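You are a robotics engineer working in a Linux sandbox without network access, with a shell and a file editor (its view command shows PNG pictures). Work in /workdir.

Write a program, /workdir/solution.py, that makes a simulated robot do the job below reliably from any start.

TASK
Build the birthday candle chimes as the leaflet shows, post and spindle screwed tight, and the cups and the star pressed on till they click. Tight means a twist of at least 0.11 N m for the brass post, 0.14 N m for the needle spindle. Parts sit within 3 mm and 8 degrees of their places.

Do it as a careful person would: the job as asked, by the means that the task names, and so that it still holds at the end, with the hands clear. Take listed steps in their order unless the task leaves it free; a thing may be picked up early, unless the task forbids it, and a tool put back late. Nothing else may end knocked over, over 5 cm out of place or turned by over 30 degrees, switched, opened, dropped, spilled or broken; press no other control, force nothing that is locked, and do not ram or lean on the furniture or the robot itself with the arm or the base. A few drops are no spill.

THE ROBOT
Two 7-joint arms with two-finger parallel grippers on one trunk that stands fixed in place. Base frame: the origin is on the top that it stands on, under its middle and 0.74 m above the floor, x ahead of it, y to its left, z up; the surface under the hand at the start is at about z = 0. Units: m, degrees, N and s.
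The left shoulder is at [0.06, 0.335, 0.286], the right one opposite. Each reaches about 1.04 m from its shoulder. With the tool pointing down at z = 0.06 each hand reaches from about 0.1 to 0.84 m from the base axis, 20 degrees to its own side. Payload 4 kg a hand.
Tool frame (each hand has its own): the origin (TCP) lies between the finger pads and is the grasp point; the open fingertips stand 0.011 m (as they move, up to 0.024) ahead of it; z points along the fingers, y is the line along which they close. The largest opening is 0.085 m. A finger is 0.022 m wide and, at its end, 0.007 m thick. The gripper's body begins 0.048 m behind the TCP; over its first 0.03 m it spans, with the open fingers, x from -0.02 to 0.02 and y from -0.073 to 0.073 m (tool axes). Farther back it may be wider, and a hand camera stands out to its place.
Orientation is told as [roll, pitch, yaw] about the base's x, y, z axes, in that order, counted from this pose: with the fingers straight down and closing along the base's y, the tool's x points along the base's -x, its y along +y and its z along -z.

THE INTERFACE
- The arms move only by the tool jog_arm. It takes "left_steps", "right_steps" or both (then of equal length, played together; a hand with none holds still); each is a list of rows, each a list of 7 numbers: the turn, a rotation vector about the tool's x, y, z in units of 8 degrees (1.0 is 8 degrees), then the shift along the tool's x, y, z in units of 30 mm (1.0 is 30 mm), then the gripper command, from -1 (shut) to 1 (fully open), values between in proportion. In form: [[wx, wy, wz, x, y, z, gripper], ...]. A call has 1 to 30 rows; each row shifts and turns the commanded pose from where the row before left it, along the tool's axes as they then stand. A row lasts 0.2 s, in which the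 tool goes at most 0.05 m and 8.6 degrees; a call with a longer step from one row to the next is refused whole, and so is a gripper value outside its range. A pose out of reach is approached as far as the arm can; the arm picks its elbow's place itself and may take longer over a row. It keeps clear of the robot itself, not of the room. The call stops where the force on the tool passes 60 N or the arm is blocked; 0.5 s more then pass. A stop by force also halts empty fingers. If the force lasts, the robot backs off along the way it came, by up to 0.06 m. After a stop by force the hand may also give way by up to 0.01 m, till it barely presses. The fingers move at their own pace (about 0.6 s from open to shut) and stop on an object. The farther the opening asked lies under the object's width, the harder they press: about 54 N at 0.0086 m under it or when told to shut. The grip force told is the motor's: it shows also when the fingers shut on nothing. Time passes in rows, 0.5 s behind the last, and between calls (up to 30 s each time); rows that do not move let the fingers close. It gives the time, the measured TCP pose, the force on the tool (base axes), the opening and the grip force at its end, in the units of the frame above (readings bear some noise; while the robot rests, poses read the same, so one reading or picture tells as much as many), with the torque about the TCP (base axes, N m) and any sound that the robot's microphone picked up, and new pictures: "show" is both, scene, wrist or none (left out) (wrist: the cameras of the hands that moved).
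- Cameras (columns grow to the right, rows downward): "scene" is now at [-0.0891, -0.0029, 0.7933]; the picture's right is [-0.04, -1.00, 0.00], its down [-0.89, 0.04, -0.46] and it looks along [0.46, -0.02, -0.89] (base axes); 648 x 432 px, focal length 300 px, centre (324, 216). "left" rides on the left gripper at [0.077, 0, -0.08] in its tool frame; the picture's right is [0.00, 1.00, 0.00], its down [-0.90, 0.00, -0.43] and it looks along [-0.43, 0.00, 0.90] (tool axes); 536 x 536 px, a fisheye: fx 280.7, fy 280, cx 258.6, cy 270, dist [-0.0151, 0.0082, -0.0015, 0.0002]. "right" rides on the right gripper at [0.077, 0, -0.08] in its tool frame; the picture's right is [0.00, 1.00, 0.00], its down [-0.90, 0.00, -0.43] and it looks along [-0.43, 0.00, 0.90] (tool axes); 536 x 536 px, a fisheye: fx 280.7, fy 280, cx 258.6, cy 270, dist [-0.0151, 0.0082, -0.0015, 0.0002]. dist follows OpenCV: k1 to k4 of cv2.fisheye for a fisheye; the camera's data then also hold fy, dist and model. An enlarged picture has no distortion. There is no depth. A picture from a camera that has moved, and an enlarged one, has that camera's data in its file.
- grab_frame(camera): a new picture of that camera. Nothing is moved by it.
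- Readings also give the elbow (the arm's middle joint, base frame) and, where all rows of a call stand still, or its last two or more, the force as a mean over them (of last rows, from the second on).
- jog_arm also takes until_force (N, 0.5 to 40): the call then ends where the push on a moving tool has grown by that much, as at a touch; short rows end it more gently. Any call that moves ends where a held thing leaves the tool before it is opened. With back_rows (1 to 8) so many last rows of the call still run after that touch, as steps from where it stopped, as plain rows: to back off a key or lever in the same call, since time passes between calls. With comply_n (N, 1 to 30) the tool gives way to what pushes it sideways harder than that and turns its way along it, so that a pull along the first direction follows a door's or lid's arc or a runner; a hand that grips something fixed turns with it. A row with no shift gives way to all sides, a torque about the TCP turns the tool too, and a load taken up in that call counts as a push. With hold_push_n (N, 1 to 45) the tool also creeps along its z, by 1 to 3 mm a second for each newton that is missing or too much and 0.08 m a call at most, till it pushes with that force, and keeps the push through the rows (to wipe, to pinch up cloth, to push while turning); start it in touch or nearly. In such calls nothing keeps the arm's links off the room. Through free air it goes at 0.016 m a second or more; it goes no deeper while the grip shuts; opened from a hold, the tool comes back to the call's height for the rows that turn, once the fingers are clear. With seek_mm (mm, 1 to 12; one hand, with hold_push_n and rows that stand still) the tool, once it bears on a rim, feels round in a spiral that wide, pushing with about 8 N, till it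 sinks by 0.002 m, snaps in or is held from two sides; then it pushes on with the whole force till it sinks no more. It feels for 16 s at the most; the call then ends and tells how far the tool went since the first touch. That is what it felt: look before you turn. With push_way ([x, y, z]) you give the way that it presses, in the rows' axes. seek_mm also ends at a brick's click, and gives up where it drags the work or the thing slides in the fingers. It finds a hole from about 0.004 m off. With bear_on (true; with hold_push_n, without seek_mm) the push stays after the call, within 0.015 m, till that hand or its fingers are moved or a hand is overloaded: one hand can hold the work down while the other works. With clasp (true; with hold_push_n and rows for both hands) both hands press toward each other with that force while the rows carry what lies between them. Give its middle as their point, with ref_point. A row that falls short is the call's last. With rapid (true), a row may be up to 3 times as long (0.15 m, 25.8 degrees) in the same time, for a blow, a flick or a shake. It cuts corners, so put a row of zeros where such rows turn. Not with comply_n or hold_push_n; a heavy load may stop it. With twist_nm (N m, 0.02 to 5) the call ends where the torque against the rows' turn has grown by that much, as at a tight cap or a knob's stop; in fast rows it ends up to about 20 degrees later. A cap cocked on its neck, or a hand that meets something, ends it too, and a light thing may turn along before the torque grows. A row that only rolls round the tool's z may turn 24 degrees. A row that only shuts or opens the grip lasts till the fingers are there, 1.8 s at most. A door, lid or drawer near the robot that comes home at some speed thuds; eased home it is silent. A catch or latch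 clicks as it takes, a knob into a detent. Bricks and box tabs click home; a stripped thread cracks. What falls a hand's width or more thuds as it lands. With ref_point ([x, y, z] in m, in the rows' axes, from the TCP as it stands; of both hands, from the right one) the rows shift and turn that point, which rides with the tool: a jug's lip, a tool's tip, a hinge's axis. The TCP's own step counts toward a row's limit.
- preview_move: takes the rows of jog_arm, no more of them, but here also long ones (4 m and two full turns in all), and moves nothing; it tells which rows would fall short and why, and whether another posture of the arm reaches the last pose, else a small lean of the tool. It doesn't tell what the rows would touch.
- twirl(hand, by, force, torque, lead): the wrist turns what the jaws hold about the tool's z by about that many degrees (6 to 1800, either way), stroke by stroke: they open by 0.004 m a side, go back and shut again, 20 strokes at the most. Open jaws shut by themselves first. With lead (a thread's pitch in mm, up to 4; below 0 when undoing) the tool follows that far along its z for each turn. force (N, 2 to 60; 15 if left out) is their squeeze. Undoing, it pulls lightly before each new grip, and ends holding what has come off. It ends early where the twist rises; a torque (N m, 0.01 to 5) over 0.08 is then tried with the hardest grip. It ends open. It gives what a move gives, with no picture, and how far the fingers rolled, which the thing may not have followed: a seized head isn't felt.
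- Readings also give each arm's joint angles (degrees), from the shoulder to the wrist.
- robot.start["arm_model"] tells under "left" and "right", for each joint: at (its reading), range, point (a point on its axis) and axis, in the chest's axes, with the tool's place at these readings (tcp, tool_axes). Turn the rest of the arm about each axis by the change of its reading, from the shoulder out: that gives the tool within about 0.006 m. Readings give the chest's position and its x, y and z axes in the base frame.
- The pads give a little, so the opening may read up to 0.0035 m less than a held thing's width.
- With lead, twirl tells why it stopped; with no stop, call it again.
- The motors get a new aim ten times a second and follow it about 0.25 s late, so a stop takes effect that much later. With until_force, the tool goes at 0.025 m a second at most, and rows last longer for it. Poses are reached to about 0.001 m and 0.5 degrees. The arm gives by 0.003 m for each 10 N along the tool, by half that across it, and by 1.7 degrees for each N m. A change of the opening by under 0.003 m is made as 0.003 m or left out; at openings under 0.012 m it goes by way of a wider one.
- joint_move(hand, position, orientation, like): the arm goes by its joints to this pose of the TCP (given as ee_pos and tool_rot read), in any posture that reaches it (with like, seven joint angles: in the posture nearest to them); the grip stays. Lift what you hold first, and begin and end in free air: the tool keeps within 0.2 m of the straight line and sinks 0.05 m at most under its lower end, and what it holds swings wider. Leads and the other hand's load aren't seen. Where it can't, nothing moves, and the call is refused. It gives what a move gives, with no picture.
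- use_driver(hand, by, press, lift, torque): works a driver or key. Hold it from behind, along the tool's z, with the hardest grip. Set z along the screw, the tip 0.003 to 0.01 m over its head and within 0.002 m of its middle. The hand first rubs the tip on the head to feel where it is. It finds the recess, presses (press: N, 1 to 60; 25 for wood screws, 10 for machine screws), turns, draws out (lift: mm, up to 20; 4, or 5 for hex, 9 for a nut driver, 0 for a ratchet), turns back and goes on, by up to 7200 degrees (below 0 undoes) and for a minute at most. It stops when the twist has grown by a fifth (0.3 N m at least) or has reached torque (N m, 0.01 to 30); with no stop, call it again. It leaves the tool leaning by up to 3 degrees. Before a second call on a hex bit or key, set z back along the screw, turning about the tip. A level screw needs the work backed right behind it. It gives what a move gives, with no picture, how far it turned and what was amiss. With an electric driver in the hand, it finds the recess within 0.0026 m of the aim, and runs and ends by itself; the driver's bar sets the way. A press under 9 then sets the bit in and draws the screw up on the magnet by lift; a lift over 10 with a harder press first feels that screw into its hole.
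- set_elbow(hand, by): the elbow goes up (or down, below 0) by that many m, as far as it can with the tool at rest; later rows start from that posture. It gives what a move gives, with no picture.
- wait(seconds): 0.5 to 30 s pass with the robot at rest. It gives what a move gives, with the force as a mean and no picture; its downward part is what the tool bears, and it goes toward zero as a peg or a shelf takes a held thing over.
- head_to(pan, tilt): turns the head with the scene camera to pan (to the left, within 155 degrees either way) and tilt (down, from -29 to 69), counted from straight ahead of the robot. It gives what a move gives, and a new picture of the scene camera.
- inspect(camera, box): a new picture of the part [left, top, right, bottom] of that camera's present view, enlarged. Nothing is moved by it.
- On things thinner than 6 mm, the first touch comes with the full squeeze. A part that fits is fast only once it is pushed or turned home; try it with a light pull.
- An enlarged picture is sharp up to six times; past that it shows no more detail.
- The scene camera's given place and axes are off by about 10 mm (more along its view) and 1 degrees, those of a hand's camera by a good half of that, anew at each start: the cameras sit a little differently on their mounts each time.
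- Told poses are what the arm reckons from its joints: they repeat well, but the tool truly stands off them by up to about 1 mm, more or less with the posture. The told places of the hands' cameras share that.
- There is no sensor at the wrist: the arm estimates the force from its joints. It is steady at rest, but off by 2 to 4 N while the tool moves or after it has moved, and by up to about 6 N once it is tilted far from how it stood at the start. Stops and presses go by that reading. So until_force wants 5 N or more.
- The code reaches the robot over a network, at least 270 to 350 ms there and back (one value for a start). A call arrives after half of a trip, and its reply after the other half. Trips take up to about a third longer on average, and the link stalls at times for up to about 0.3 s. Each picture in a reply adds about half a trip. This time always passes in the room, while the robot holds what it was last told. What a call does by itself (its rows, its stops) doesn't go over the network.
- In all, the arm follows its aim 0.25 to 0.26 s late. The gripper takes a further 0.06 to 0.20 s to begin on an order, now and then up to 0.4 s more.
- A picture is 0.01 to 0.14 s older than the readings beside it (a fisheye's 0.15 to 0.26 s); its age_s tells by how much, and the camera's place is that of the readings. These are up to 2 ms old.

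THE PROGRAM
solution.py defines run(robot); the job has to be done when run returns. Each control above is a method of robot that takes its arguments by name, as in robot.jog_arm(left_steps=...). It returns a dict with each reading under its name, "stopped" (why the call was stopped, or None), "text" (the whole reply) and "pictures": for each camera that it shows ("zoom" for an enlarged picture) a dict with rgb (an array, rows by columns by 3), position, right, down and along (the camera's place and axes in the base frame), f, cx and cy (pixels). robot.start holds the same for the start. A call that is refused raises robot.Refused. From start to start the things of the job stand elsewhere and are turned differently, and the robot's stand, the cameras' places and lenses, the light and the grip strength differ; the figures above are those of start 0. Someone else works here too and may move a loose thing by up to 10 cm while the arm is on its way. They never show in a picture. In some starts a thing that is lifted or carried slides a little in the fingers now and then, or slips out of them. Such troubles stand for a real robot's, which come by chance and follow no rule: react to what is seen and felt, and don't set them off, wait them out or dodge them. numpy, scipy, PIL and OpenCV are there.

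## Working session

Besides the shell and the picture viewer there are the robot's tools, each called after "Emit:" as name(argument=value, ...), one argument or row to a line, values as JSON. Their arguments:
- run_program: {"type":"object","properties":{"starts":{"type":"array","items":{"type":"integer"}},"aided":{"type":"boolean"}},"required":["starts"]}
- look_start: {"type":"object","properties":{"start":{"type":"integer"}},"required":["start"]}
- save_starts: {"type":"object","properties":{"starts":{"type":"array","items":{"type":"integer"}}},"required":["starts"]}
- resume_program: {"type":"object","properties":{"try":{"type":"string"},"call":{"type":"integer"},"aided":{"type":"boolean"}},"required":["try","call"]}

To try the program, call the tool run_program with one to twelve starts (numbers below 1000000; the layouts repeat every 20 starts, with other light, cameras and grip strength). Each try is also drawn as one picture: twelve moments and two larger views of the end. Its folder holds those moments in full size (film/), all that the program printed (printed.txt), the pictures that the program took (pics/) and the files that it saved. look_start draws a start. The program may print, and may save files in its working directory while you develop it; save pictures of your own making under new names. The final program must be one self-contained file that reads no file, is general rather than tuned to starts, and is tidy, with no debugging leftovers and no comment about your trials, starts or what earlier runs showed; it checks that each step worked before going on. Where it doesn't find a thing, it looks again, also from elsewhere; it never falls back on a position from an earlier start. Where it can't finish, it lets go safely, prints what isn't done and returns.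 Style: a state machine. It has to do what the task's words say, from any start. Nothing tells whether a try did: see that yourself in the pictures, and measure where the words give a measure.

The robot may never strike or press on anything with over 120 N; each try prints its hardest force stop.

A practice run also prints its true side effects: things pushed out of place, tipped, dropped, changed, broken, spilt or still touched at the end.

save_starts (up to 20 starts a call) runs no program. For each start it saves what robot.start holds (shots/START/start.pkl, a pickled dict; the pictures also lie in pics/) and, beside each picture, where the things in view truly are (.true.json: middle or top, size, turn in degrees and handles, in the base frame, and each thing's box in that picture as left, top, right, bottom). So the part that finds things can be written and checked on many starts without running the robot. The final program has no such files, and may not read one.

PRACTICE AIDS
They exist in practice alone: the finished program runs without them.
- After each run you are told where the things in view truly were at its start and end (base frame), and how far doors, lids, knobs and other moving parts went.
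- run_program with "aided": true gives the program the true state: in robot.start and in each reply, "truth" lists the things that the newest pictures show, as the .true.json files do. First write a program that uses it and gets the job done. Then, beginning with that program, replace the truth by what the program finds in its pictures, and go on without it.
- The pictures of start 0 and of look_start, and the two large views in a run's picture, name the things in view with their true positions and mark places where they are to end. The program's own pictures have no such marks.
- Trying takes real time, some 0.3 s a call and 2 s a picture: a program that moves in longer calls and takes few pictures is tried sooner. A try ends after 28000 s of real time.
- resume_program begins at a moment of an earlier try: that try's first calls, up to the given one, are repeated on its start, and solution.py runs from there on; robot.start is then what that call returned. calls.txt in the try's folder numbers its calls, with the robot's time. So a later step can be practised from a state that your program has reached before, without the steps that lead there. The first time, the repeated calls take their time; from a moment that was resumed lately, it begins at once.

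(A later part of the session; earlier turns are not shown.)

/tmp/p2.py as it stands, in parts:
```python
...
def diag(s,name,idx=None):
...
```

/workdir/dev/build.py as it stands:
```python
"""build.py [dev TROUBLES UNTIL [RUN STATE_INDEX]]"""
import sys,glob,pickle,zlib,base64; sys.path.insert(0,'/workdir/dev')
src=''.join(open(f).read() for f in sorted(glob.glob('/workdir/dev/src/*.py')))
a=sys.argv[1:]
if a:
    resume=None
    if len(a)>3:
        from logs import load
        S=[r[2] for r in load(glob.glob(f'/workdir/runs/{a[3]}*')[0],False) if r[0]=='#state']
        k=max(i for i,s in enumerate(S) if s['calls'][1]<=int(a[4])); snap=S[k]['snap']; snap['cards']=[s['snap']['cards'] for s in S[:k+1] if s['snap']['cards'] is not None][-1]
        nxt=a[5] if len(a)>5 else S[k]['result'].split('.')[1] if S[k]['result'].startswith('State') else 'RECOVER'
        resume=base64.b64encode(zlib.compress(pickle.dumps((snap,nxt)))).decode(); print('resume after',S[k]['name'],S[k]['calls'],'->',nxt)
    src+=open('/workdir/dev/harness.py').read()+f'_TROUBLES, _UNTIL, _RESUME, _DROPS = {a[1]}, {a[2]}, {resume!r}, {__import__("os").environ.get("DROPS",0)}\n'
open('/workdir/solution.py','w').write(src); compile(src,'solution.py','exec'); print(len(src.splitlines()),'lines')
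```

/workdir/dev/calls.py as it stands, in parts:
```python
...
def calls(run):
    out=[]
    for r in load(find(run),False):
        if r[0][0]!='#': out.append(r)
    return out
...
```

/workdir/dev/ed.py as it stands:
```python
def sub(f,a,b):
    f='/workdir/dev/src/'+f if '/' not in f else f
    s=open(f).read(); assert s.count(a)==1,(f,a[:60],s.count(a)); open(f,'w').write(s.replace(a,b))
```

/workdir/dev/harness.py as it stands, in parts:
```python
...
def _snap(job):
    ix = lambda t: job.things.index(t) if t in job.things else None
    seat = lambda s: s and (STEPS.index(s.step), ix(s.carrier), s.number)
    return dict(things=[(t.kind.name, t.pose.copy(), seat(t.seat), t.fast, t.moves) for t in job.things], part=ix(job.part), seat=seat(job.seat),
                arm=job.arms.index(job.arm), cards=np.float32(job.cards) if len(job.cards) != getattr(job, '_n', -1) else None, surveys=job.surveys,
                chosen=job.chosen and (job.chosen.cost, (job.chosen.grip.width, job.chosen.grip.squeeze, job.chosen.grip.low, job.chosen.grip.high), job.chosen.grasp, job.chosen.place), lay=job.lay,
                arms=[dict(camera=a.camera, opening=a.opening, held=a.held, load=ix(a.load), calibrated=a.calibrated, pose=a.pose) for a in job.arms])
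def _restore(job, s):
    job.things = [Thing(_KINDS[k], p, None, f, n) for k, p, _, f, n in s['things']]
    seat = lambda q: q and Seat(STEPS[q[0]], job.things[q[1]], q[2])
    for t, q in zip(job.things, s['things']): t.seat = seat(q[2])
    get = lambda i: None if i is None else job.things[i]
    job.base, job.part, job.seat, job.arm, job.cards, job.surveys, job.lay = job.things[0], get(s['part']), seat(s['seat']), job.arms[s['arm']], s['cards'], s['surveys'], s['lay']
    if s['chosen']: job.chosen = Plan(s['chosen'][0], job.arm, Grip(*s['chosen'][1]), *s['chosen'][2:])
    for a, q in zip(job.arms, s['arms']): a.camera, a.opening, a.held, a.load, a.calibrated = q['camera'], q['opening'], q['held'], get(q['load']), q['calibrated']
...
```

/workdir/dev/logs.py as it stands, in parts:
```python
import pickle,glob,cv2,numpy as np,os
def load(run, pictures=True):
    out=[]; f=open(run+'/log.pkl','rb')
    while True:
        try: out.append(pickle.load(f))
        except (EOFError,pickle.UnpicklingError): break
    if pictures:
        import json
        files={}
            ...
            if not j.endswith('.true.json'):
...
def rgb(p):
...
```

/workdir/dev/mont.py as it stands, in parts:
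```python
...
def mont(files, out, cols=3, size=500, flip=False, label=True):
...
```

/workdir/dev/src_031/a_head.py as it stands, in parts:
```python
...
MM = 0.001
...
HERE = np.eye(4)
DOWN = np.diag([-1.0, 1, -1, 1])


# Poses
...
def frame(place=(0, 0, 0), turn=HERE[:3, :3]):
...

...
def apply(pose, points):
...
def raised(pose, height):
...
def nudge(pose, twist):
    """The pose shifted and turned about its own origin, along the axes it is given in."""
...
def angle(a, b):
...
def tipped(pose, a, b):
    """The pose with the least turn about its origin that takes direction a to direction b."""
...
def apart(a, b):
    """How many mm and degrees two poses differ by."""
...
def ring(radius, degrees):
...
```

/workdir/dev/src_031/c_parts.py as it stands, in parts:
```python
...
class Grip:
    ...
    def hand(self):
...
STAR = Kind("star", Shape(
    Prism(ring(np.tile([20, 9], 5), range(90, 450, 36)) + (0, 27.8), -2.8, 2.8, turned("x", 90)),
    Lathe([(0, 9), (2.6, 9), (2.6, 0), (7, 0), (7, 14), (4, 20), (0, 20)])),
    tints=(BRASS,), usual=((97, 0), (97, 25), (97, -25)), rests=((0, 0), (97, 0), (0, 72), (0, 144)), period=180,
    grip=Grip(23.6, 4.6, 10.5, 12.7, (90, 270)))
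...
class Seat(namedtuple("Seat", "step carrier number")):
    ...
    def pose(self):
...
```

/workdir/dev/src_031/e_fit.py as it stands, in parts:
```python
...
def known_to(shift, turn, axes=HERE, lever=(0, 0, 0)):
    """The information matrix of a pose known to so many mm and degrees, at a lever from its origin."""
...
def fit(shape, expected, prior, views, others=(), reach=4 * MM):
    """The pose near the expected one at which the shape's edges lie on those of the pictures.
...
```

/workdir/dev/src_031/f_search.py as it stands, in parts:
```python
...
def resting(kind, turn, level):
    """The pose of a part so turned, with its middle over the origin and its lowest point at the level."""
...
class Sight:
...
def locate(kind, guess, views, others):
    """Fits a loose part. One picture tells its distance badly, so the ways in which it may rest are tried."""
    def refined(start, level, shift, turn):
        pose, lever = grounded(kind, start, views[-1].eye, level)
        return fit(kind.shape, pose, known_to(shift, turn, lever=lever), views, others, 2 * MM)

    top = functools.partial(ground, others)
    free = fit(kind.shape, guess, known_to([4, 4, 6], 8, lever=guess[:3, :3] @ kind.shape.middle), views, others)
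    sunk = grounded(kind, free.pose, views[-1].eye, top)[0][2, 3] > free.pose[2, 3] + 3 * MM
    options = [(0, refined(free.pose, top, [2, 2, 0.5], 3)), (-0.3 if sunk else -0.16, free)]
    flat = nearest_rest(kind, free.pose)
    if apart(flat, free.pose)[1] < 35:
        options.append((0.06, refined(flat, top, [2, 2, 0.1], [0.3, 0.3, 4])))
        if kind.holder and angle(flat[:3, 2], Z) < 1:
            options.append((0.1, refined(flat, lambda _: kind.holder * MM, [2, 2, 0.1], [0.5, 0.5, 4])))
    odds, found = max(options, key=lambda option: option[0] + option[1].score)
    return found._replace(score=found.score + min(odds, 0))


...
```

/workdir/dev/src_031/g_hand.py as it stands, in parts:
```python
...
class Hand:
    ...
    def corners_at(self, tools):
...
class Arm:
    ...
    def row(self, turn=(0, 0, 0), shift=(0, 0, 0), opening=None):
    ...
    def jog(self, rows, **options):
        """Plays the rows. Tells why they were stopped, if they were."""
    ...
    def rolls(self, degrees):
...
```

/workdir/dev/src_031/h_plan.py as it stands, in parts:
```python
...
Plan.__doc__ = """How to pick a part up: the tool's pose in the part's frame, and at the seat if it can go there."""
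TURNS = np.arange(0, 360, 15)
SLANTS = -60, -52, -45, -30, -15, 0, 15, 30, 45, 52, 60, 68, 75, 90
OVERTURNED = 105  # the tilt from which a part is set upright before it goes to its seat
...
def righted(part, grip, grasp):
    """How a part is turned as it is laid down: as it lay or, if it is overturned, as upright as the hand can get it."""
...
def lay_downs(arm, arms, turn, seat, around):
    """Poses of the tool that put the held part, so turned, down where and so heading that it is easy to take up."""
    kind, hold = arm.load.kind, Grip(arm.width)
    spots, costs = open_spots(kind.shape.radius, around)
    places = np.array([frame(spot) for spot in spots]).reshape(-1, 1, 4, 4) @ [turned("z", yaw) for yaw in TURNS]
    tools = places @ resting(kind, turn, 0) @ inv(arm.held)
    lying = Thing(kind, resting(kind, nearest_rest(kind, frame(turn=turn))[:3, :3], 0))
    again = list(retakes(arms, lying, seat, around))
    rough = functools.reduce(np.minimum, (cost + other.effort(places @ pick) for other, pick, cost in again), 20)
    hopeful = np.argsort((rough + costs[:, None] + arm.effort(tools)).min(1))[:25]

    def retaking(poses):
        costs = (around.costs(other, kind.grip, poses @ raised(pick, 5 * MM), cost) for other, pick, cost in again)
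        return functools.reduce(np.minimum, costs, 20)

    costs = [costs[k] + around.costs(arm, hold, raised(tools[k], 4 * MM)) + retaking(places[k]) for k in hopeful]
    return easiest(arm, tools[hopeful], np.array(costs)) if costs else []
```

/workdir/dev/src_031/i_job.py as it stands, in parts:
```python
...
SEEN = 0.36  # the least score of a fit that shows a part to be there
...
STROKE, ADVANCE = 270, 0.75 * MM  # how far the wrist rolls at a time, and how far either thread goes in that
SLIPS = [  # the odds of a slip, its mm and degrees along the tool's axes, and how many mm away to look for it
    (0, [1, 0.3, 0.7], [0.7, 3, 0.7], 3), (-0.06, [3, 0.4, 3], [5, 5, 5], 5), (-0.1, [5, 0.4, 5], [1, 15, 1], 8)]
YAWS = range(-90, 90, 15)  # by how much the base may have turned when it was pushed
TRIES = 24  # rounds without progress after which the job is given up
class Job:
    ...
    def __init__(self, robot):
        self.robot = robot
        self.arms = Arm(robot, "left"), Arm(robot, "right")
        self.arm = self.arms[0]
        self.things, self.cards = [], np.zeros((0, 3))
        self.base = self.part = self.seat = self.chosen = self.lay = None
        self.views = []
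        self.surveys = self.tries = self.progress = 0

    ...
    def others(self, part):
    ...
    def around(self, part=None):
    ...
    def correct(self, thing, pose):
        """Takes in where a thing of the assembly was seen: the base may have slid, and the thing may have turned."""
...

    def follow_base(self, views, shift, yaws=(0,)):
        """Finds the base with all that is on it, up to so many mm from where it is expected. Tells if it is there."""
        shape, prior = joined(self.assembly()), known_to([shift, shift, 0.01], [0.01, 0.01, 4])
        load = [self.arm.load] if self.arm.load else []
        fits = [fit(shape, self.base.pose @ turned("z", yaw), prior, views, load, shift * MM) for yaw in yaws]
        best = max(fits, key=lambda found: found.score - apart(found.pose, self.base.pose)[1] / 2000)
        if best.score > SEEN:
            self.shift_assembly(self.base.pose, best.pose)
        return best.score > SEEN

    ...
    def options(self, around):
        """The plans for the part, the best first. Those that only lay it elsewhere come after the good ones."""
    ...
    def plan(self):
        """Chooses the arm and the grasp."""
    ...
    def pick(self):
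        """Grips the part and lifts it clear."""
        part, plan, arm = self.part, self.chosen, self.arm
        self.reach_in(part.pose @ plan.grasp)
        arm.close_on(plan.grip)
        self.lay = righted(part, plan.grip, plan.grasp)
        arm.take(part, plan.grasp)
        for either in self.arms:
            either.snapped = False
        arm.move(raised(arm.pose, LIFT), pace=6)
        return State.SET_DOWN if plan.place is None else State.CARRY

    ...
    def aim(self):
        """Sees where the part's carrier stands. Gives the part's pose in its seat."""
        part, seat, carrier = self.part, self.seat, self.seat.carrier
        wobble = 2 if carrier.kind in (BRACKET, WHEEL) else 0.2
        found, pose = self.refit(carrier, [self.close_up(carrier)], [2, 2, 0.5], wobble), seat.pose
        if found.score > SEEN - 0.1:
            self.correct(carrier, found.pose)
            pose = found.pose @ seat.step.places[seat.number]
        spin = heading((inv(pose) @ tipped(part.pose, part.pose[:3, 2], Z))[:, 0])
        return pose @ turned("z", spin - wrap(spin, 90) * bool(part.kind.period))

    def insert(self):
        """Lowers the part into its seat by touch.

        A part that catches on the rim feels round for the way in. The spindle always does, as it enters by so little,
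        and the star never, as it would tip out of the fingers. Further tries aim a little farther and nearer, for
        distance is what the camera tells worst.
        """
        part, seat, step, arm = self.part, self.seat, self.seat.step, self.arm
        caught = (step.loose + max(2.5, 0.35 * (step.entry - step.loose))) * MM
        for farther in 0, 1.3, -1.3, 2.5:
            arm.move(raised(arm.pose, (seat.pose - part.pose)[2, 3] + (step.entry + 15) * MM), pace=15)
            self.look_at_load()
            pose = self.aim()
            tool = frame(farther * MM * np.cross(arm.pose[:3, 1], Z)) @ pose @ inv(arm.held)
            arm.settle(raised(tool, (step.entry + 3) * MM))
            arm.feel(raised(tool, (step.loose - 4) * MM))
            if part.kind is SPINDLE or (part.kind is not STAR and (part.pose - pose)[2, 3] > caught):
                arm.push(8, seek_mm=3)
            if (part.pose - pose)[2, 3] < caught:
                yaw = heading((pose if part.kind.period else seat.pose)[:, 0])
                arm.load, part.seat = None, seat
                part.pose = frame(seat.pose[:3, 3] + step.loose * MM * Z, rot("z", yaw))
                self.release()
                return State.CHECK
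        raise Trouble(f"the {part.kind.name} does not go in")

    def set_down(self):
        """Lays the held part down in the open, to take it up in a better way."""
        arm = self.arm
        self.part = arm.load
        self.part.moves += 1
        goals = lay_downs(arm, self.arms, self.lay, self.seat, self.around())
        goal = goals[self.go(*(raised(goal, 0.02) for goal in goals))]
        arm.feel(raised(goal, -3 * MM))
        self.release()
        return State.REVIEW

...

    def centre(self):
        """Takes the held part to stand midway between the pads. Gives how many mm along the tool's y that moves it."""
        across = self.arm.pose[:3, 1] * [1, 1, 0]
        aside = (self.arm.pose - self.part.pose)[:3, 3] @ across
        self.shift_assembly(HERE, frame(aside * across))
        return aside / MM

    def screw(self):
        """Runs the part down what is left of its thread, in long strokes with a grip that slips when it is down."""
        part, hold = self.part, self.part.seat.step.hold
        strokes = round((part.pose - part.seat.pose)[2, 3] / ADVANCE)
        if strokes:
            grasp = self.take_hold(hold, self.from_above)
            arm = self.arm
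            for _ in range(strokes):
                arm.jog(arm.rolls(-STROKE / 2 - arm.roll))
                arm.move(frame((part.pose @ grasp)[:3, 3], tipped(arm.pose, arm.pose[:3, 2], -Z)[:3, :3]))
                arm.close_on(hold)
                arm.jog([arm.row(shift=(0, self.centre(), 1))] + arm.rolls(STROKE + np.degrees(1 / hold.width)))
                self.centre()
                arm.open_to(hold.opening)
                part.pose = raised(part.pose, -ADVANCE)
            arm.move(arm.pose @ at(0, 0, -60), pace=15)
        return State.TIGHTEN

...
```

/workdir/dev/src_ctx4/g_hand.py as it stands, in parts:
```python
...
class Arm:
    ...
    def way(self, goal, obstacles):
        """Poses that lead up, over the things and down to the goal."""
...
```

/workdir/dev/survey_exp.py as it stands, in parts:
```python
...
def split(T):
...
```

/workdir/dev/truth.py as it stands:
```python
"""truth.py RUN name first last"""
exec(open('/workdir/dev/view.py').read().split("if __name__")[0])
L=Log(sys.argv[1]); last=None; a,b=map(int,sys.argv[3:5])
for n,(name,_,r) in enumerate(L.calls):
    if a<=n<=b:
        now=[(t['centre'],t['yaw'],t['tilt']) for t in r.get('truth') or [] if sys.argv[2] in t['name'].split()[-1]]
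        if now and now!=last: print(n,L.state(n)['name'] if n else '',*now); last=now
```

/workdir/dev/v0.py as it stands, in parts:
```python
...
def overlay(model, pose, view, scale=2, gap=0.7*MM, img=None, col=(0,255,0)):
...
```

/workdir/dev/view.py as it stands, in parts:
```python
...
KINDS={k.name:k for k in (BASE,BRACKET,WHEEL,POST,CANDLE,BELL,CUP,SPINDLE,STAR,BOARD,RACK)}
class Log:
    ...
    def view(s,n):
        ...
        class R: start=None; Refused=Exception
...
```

```bash
cd /workdir; cat > /tmp/e1.py <<'E'
exec(open('/workdir/dev/ed.py').read())
s=open('/workdir/dev/src/i_job.py').read()
a=s.index('    def centre(self):'); b=s.index('    def screw(self):')
open('/workdir/dev/src/i_job.py','w').write(s[:a]+s[b:])
sub('i_job.py','''                arm.jog([arm.row(shift=(0, self.centre(), 1))] + arm.rolls(STROKE + np.degrees(1 / hold.width)))
                self.centre()
''','''                arm.jog([arm.row(shift=(0, 0, 4))] + arm.rolls(STROKE + np.degrees(1 / hold.width)))
''')
sub('i_job.py','''        """Runs the part down what is left of its thread, in long strokes with a grip that slips when it is down."""
''','''        """Runs the part down what is left of its thread, in long strokes with a grip that slips when it is down.

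        The hand bears down meanwhile, so that the base stays.
        """
''')
sub('i_job.py','YAWS = range(-90, 90, 15)','YAWS = range(-90, 90, 6)')
sub('i_job.py','def follow_base(self, views, shift, yaws=(0,)):','def follow_base(self, views, shift, yaws=range(-12, 13, 6)):')
sub('i_job.py','(-0.06, [3, 0.4, 3], [5, 5, 5], 5), (-0.1, [5','(-0.11, [3, 0.4, 3], [5, 5, 5], 5), (-0.15, [5')
sub('i_job.py','''        """Sees where the part's carrier stands. Gives the part's pose in its seat."""
''','''        """Sees just where the part's carrier stands, unless too little of it shows. Gives the part's seated pose."""
''')
sub('i_job.py','''        if found.score > SEEN - 0.1:
            self.correct(carrier''','''        if found.score > SEEN - 0.1 and norm(apply(found.pose, carrier.kind.shape.middle) - carrier.middle) < 3 * MM:
            self.correct(carrier''')
sub('i_job.py','''            if (part.pose - pose)[2, 3] < caught:
''','''            if (part.pose - pose)[2, 3] < caught and norm((part.pose - pose)[:2, 3]) < 6 * MM:
''')
sub('f_search.py','''        options.append((0.06, refined(flat, top, [2, 2, 0.1], [0.3, 0.3, 4])))
''','''        under = top(apply(flat, [kind.shape.middle]))
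        options.append((0.06, refined(flat, lambda _: under, [2, 2, 0.1], [0.3, 0.3, 4])))
''')
sub('h_plan.py','''    tools = places @ resting(kind, turn, 0) @ inv(arm.held)
''','''    tool = resting(kind, turn, 0) @ inv(arm.held)
    tools = places @ raised(tool, max(0, -hold.hand.corners_at(tool)[:, 2].min()))
''')
sub('i_job.py','''        self.lay = righted(part, plan.grip, plan.grasp)
''','''        self.lay, self.picked = righted(part, plan.grip, plan.grasp), arm.pose
''')
sub('i_job.py','self.chosen = self.lay = None','self.chosen = self.lay = self.picked = None')
sub('i_job.py','''        """Lays the held part down in the open, to take it up in a better way."""
''','''        """Lays the held part down in the open, to take it up in a better way, or else back where it was."""
''')
sub('i_job.py','''        goals = lay_downs(arm, self.arms, self.lay, self.seat, self.around())
''','''        goals = lay_downs(arm, self.arms, self.lay, self.seat, self.around()) + [self.picked]
''')
sub('/workdir/dev/harness.py',"lay=job.lay,","lay=job.lay, picked=job.picked,")
sub('/workdir/dev/harness.py',"    if s['chosen']: job.chosen","    job.picked = s.get('picked')\n    if s['chosen']: job.chosen")
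E
python3 /tmp/e1.py; cat > /tmp/t95b.py <<'E'
exec(open('/workdir/dev/view.py').read().split("if __name__")[0])
L=Log('031_start95'); job=L.job(644); arm=job.arm
print(len(lay_downs(arm,job.arms,job.lay,job.seat,job.around())))
job=L.job(640); part=job.part; others=job.others(part); V=[L.view(631),L.view(640)]
rough=locate(STAR,part.pose,V,others); f=fit(STAR.shape,rough.pose,known_to([1,1,0.3],1,lever=part.middle-rough.pose[:3,3]),V[-1:],others,2*MM)
show=lambda l,f:print(l,'%.2f'%f.score,np.round(apply(f.pose,STAR.shape.middle)*1e3,1),'tilt %.0f'%angle(f.pose[:3,2],Z),np.round(f.pose[2,:3],2))
show('rough',rough); show('fine',f)
rng=np.random.default_rng(0); R=[]
for k in range(40):
    g=nudge(part.pose@frame(STAR.shape.middle),np.r_[rng.normal(size=3)*1e-3,rng.normal(size=3)*0.15])@frame(-STAR.shape.middle)
    R.append(fit(STAR.shape,g,known_to([4,4,6],8,lever=g[:3,:3]@STAR.shape.middle),V,others))
R.sort(key=lambda f:-f.score)
for f in R[:4]+R[20:21]: show('multi',f)
ims=[]
for v in V+[L.view(630)]: ims.append(overlay(STAR.shape,R[0].pose,v,gap=7*norm(R[0].pose[:3,3]-v.eye)/v.focal))
mont(ims,'/tmp/v95b.png',3,500)
E
OMP_NUM_THREADS=1 python3 /tmp/t95b.py
```

```text
4
rough 0.40 [ 267.3 -399.1    5.7] tilt 97 [ 0.    0.99 -0.12]
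fine 0.55 [ 267.4 -399.1    5.9] tilt 97 [ 0.01  0.99 -0.12]
multi 0.52 [ 267.6 -399.2    5.4] tilt 107 [ 0.21  0.94 -0.29]
multi 0.52 [ 267.6 -399.2    5.5] tilt 107 [ 0.21  0.94 -0.29]
multi 0.52 [ 267.6 -399.2    5.3] tilt 106 [ 0.21  0.94 -0.28]
multi 0.52 [ 267.6 -399.2    6. ] tilt 106 [ 0.19  0.94 -0.28]
multi 0.46 [ 267.  -399.1   11.2] tilt 110 [-0.13  0.93 -0.34]
```

View /tmp/v95b.png

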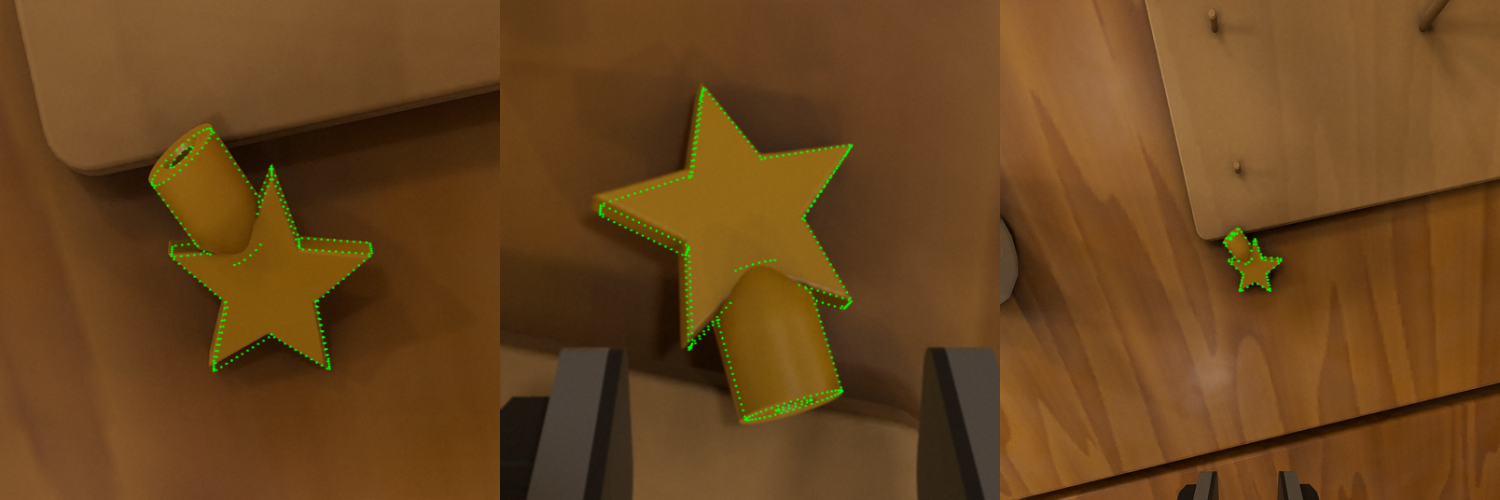

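```bash
cd /workdir; cat > /tmp/t95c.py <<'E'
exec(open('/workdir/dev/view.py').read().split("if __name__")[0])
L=Log('031_start95'); job=L.job(640); part=job.part; others=job.others(part)
show=lambda l,f:print(l,'%.2f'%f.score,np.round(apply(f.pose,STAR.shape.middle)*1e3,1),'tilt %.0f'%angle(f.pose[:3,2],Z),np.round(f.pose[2,:3],2))
ims=[]
for n in 630,631,640:
    rng=np.random.default_rng(0); R=[]; v=L.view(n)
    for k in range(60):
        g=nudge(part.pose@frame(STAR.shape.middle),np.r_[rng.normal(size=3)*1e-3,rng.normal(size=3)*[0.25,0.25,0.05]])@frame(-STAR.shape.middle)
        R.append(fit(STAR.shape,g,known_to([4,4,6],8,lever=g[:3,:3]@STAR.shape.middle),[v],others))
    R.sort(key=lambda f:-f.score)
    for f in R[:3]+R[10:11]+R[30:31]: show(n,f)
    ims.append(overlay(STAR.shape,R[0].pose,v,gap=7*norm(R[0].pose[:3,3]-v.eye)/v.focal))
mont(ims,'/tmp/v95c.png',3,500)
print([t for t in L.calls[640][2]['truth'] if 'star' in t['name']])
E
OMP_NUM_THREADS=1 python3 /tmp/t95c.py
```

```text
630 0.72 [ 267.4 -398.8   10.9] tilt 112 [ 0.24  0.89 -0.38]
630 0.72 [ 267.4 -398.9   11. ] tilt 113 [ 0.23  0.89 -0.4 ]
630 0.72 [ 267.4 -398.9   10.9] tilt 112 [ 0.22  0.9  -0.38]
630 0.71 [ 267.4 -398.8   10.6] tilt 112 [ 0.22  0.9  -0.37]
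630 0.66 [ 266.8 -398.3   11.5] tilt 93 [-0.06  1.   -0.05]
631 0.73 [ 267.3 -398.6   10.6] tilt 111 [ 0.25  0.9  -0.36]
631 0.73 [ 267.3 -398.6   10.5] tilt 111 [ 0.25  0.9  -0.35]
631 0.73 [ 267.3 -398.6   10.7] tilt 111 [ 0.25  0.9  -0.35]
631 0.73 [ 267.3 -398.6   10.6] tilt 111 [ 0.25  0.9  -0.35]
631 0.52 [ 267.  -399.    12.6] tilt 111 [-0.15  0.92 -0.35]
640 0.77 [ 268.2 -400.    11.8] tilt 111 [ 0.26  0.9  -0.35]
640 0.77 [ 268.2 -400.    11.8] tilt 111 [ 0.26  0.9  -0.35]
640 0.77 [ 268.2 -400.    11.8] tilt 111 [ 0.26  0.9  -0.36]
640 0.77 [ 268.2 -400.    11.8] tilt 111 [ 0.26  0.9  -0.36]
640 0.61 [ 267.5 -399.8    9.8] tilt 93 [-0.04  1.   -0.06]
[{'name': 'yellow star', 'centre': [0.268, -0.4, 0.011], 'size': [0.038, 0.014, 0.048], 'yaw': 17.0, 'tilt': 110, 'foot_top_z': [-0.008, 0.03]}]
```

```bash
cd /workdir; cat > /tmp/e2.py <<'E'
exec(open('/workdir/dev/ed.py').read())
sub('f_search.py','''    top = functools.partial(ground, others)
    free = fit(kind.shape, guess, known_to([4, 4, 6], 8, lever=guess[:3, :3] @ kind.shape.middle), views, others)
''','''    def unbound(start):
        return fit(kind.shape, start, known_to([4, 4, 6], 8, lever=start[:3, :3] @ kind.shape.middle), views, others)

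    top, middle, free = functools.partial(ground, others), frame(kind.shape.middle), unbound(guess)
    if 0.3 < free.score < 0.66:
        leaning = (unbound(tipped(free.pose @ middle, Z, np.r_[way, 1]) @ inv(middle)) for way in ring(0.4, TURNS[::4]))
        free = max([free, *leaning], key=lambda found: found.score + 0.1 * (found is free))
''')
sub('f_search.py','''    """Fits a loose part. One picture tells its distance badly, so the ways in which it may rest are tried."""
''','''    """Fits a loose part.

    One picture tells its distance badly, so the ways in which it may rest are tried. If it fits
    poorly, it may lean on something, so it is also tried tipped to all sides.
    """
''')
sub('h_plan.py','TURNS = np.arange(0, 360, 15)\n','')
sub('a_head.py','DOWN = np.diag([-1.0, 1, -1, 1])\n','DOWN = np.diag([-1.0, 1, -1, 1])\nTURNS = np.arange(0, 360, 15)\n')
E
python3 /tmp/e2.py; cat > dev/locates.py <<'E'
"""locates.py OUT RUN...: find's and approach's locate on the logged views, against the truth"""
exec(open('/workdir/dev/view.py').read().split("if __name__")[0])
cases=[]
for d in sorted(sum((glob.glob(f'/workdir/runs/{a}_*') for a in sys.argv[2:]),[])):
    run=os.path.basename(d); L=Log(run)
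    for k,s in enumerate(L.states):
        if s['name']!='approach' or not s['fits'] or L.states[k-2]['name']!='find': continue
        name,_,old,oldsc,_=s['fits'][-1]; ns=s['fits'][0][4]; n=ns[-1]; kind=KINDS[name]
        job=L.job(n); part=job.part; others=job.others(part); V=[L.view(m) for m in ns]
        tr=[t for t in L.calls[n][2].get('truth') or [] if name in t['name'].split()[-1]]
        if not tr: continue
        t=min(tr,key=lambda t:norm(np.array(t['centre'])-part.middle))
        guess=next(f[1] for f in L.states[k-2]['fits'] if f[4]==[ns[0]])
        first=locate(kind,guess,V[:1],others); part.pose=first.pose
        rough=locate(kind,part.pose,V,others).pose
        f=fit(kind.shape,rough,known_to([1,1,0.3],1,lever=part.middle-rough[:3,3]),V[-1:],others,2*MM)
        e=lambda p:(apply(p,kind.shape.middle)-t['centre'])*1e3; tl=lambda p:angle(p[:3,2],Z)
        if max(apart(old@frame(kind.shape.middle),f.pose@frame(kind.shape.middle))[0],abs(tl(old)-tl(f.pose))/2)>1:
            print(run,n,name,'true tilt',t['tilt'],'old',np.round(e(old),1),'%.0f %.2f'%(tl(old),oldsc),'new',np.round(e(f.pose),1),'%.0f %.2f'%(tl(f.pose),f.score),flush=True)
        cases.append(1)
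print(len(cases),'cases')
E
(OMP_NUM_THREADS=1 python3 dev/locates.py x 029 > /tmp/l1.txt 2>&1 & OMP_NUM_THREADS=1 python3 dev/locates.py x 031 > /tmp/l2.txt 2>&1; wait); cat /tmp/l1.txt /tmp/l2.txt
```

```text
211 cases
031_start95 640 star true tilt 110 old [-0.3  0.1  2. ] 97 0.51 new [-0.2  0.4 -2.5] 107 0.58
188 cases
```

```bash
cd /workdir; grep -h TROUBLE runs/029_*/trace.txt runs/031_start{85,90,92,94,96,97,98,99,104,110}/trace.txt | cut -c1-40,60-200 | sed 's/ cpu.*->//' ; python3 dev/calls.py 031_start98 652 662 | cut -c1-200; python3 dev/truth.py 031_start98 star 600 670; tail -8 runs/031_start98/trace.txt | cut -c1-140
```

```text
  978 #531 l tighten  spindle  cpu 0.6 she spindle is not where it was
 1075 #582 l pick     bell     cpu 0.0   has left the fingers
  458 #273 r carry    cup      cpu 0.1  has left the fingers
 1199 #667 l pick     star     cpu 0.0   has left the fingers
 1257 #695 r insert   star     TROUBLE the star does not go in
 1001 #554 l insert   bell     TROUBLE the bell has left the fingers
  507 #280 l carry    cup      cpu 0.1  has left the fingers
  289 #153 r approach cup      TROUBLE the cup is no longer there
  450 #236 l pick     cup      cpu 0.0  has left the fingers
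  549 #296 l pick     cup      cpu 0.0  has left the fingers
  978 #558 l approach bell     cpu 0.1   arm has no room to go on
 1048 #588 l approach bell     TROUBLE the bell is no longer there
 1285 #711 l insert   star     TROUBLE the star has left the fingers
 1316 #729 r find     star     TROUBLE no star lies where one was expected
 1381 #768 r find     star     TROUBLE no star lies where one was expected
 1442 #805 r find     star     TROUBLE no star lies where one was expected
 1513 #849 r approach star     TROUBLE the star is no longer there
 1532 #858 r find     star     TROUBLE no star lies where one was expected
  314 #180 l approach cup      TROUBLE the cup is no longer there
  477 #267 l approach cup      TROUBLE the cup is no longer there
 1202 #664 l pick     star     cpu 0.0  ers closed to 38 mm instead of 42 mm
 1228 #674 r find     star     TROUBLE no star lies where one was expected
 1332 #742 r approach star     TROUBLE the star is no longer there
 1356 #751 r find     star     TROUBLE no star lies where one was expected
 1407 #786 l find     star     TROUBLE no star lies where one was expected
  270 #149 r approach cup      TROUBLE the cup is no longer there
 1205 #670 l pick     star     cpu35.3  ers closed to 39 mm instead of 42 mm
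  425 #235 l approach cup      TROUBLE the cup is no longer there
  826 #476 r insert   spindle  TROUBLE the spindle does not go in
  782 #456 r pick     spindle  cpu 0.0  ers met something on their way
  967 #545 l approach bell     TROUBLE the bell is no longer there
 1181 #655 l set_down star     cpu 0.8   has left the fingers
  284 #161 r insert   cup      TROUBLE the cup does not go in
 1387 #731 l pick     star     cpu 0.0  ers closed to 39 mm instead of 43 mm
652 inspect l 
653 jog_arm l 14r d=[-0.1 -0.9 34.3] w=[0.5 -0.5 0.3] g47.0 {until_force: 8} t1178 p=[140.4 -220.7 32.3] r=[-0.5 -0.2 -174.9] F=[-0.8 -1.5 0.4] Tz=0.12 w47.3/0
654 jog_arm l 1r d=[0.0 0.0 0.0] w=[0.0 0.0 0.0] g34.0  t1179 p=[140.4 -220.8 32.7] r=[-0.5 -0.2 -175.0] F=[-0.9 -0.8 2.3] Tz=0.12 w37.7/16
655 jog_arm l 6r d=[-0.1 -0.3 -30.0] w=[0.0 0.0 0.0] g34.0  t1181 p=[140.3 -221.3 62.6] r=[-0.5 -0.2 -174.9] F=[0.6 0.0 -1.5] Tz=-0.23 w37.7/16
656 preview l 13r d=[618.6 -688.8 -254.5] w=[-38.2 -26.8 -79.3] g34.0 every row is in reach
657 jog_arm l 30r d=[516.1 -627.0 -377.1] w=[-38.2 -26.8 -79.3] g34.0  t1190 p=[179.8 392.6 217.6] r=[16.9 -47.9 -102.9] F=[0.6 1.2 1.6] Tz=-0.35 w37.7/17
658 jog_arm l 5r d=[124.2 -33.3 107.9] w=[-0.0 -0.0 -0.0] g34.0  t1192 p=[179.0 392.6 49.2] r=[17.0 -48.0 -102.9] F=[0.7 1.3 -1.1] Tz=-0.2 w37.7/16
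659 jog_arm l 1r d=[-2.7 1.2 -1.0] w=[-0.0 0.2 0.2] g34.0  t1193 p=[179.9 391.8 52.2] r=[16.9 -47.8 -102.9] F=[-1.2 1.9 -0.9] Tz=-0.06 w37.7/16
660 jog_arm l 16r d=[16.9 -4.8 15.0] w=[-0.1 0.0 0.1] g34.0 {until_force: 6} t1197 p=[179.5 392.4 29.3] r=[17.2 -47.7 -103.2] F=[0.7 1.3 1.6] Tz=-0.19 w33.6/0 STOP stopped in row 16 (left hand): the h
661 wait r {seconds: 1} t1199 p=[239.5 -710.6 358.0] r=[-0.3 -0.2 179.8] F=[-1.5 0.0 0.6] Tz=0.02 w28.3/0
662 jog_arm l 3r d=[-18.0 4.9 -55.6] w=[0.0 0.0 0.0] g34.0  t1201 p=[174.0 422.7 79.3] r=[17.2 -47.6 -103.1] F=[0.2 2.9 -0.3] Tz=-0.31 w33.6/0
600 insert ([0.142, -0.218, 0.012], -62.0, 112)
655 pick ([0.142, -0.218, 0.041], -62.0, 112)
657 set_down ([0.181, 0.378, 0.202], 27.0, 64)
658 set_down ([0.18, 0.378, 0.033], 27.0, 64)
659 set_down ([0.181, 0.377, 0.036], 27.0, 64)
660 set_down ([0.178, 0.352, 0.006], -53.0, 97)
 1151 #639 l check    wheel    cpu 0.4 whe0.88 whe0.27 whe0.22 -> CHOOSE
 1151 #640 l choose   star     cpu 0.0  -> FIND
 1151 #640 l find     star     cpu 1.8 sta0.54 sta0.73 sta0.72 sta0.38 sta0.47 sta0.37 sta0.41 -> PLAN
 1158 #645 l plan     star     cpu 2.7 cost 4.7* -> APPROACH
 1158 #648 l approach star     cpu 0.9 sta0.58 sta0.58 sta0.28 sta0.80 -> PICK
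 1173 #652 l pick     star     cpu 0.0  -> SET_DOWN
 1181 #655 l set_down star     cpu 0.8  -> TROUBLE the star has left the fingers
 1197 #660 l recover  star     cpu 0.0  -> REVIEW
```

```bash
cd /workdir; awk 'length>120{print FILENAME": "FNR}' dev/src/*.py; cat dev/mock.py | head -20; OMP_NUM_THREADS=1 timeout 500 python3 dev/mock.py 3 2>&1 | tail -5; DROPS=0 python3 dev/build.py dev 22 3000; rm -rf dev/src_032; cp -r dev/src dev/src_032; df -h /workdir | tail -1
```

```text
"""A light stand-in for the robot and the vision, to catch logic errors."""
exec(open('/workdir/dev/data.py').read())
import time,sys,traceback
R=pickle.load(open('/workdir/dev/found.pkl','rb')); K={k.name:k for k in (BASE,BRACKET,WHEEL,POST,CANDLE,BELL,CUP,SPINDLE,STAR,BOARD,RACK)}
class Mock:
    class Refused(Exception): pass
    def __init__(s,n):
        s.start=pickle.load(open(f'/workdir/shots/{n}/start.pkl','rb')); s.t=0; s.calls=0; s.pics=0; s.job=None; s.worst=(1,None)
        s.pose={h:frame(s.start[h+'_ee_pos'],rot('xyz',s.start[h+'_tool_rot']))@DOWN for h in('left','right')}
        s.open={'left':85,'right':85}; s.inner={'left':0,'right':0}; s.roll={h:s.start[h+'_joint angles'][6]*(1 if h=='left' else -1) for h in s.pose}; s.tq=0
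    def arm(s,h): return s.job.arms[h=='right']
    def reply(s,stopped=None,text=''):
        r={'stopped':stopped,'text':text}; s.job and None
        for h,p in s.pose.items():
            r[h+'_ee_pos']=p[:3,3].tolist(); r[h+'_tool_rot']=Rotation.from_matrix((p@DOWN)[:3,:3]).as_euler('xyz',degrees=True).tolist()
            r[h+'_width']=max(s.open[h],s.inner[h])*MM; r[h+'_finger_force']=30. if s.inner[h]>s.open[h] else 0.
            r[h+'_contact_force']=[0,0,0]; r[h+'_ft_torque']=[0,0,0.3*(s.inner[h]>s.open[h])]; r[h+'_joint angles']=[0]*6+[s.roll[h]*(1 if h=='left' else -1)]
        return r
    def walk(s,h,rows,fine=False):
        p=s.pose[h]; out=[]
  1024 press star right 0.2s
  1024 choose star right 0.0s
  1041 inspect star right 0.6s
  1047 finish star right 0.1s
3 pos:r0.0 cup:l4.1 cup:l0.4 cup:l0.3 cup:l0.9 can:l0.1 can:l0.6 can:l0.3 can:l0.6 bra:r2.2 spi:l0.0* spi:l4.7 bel:r1.5 bel:l2.8 whe:r0.2 sta:r8.1 robot 1047s calls 359 pics 151 real 32s
2081 lines
/dev/vda        252G  3.8G   78G   5% /
```

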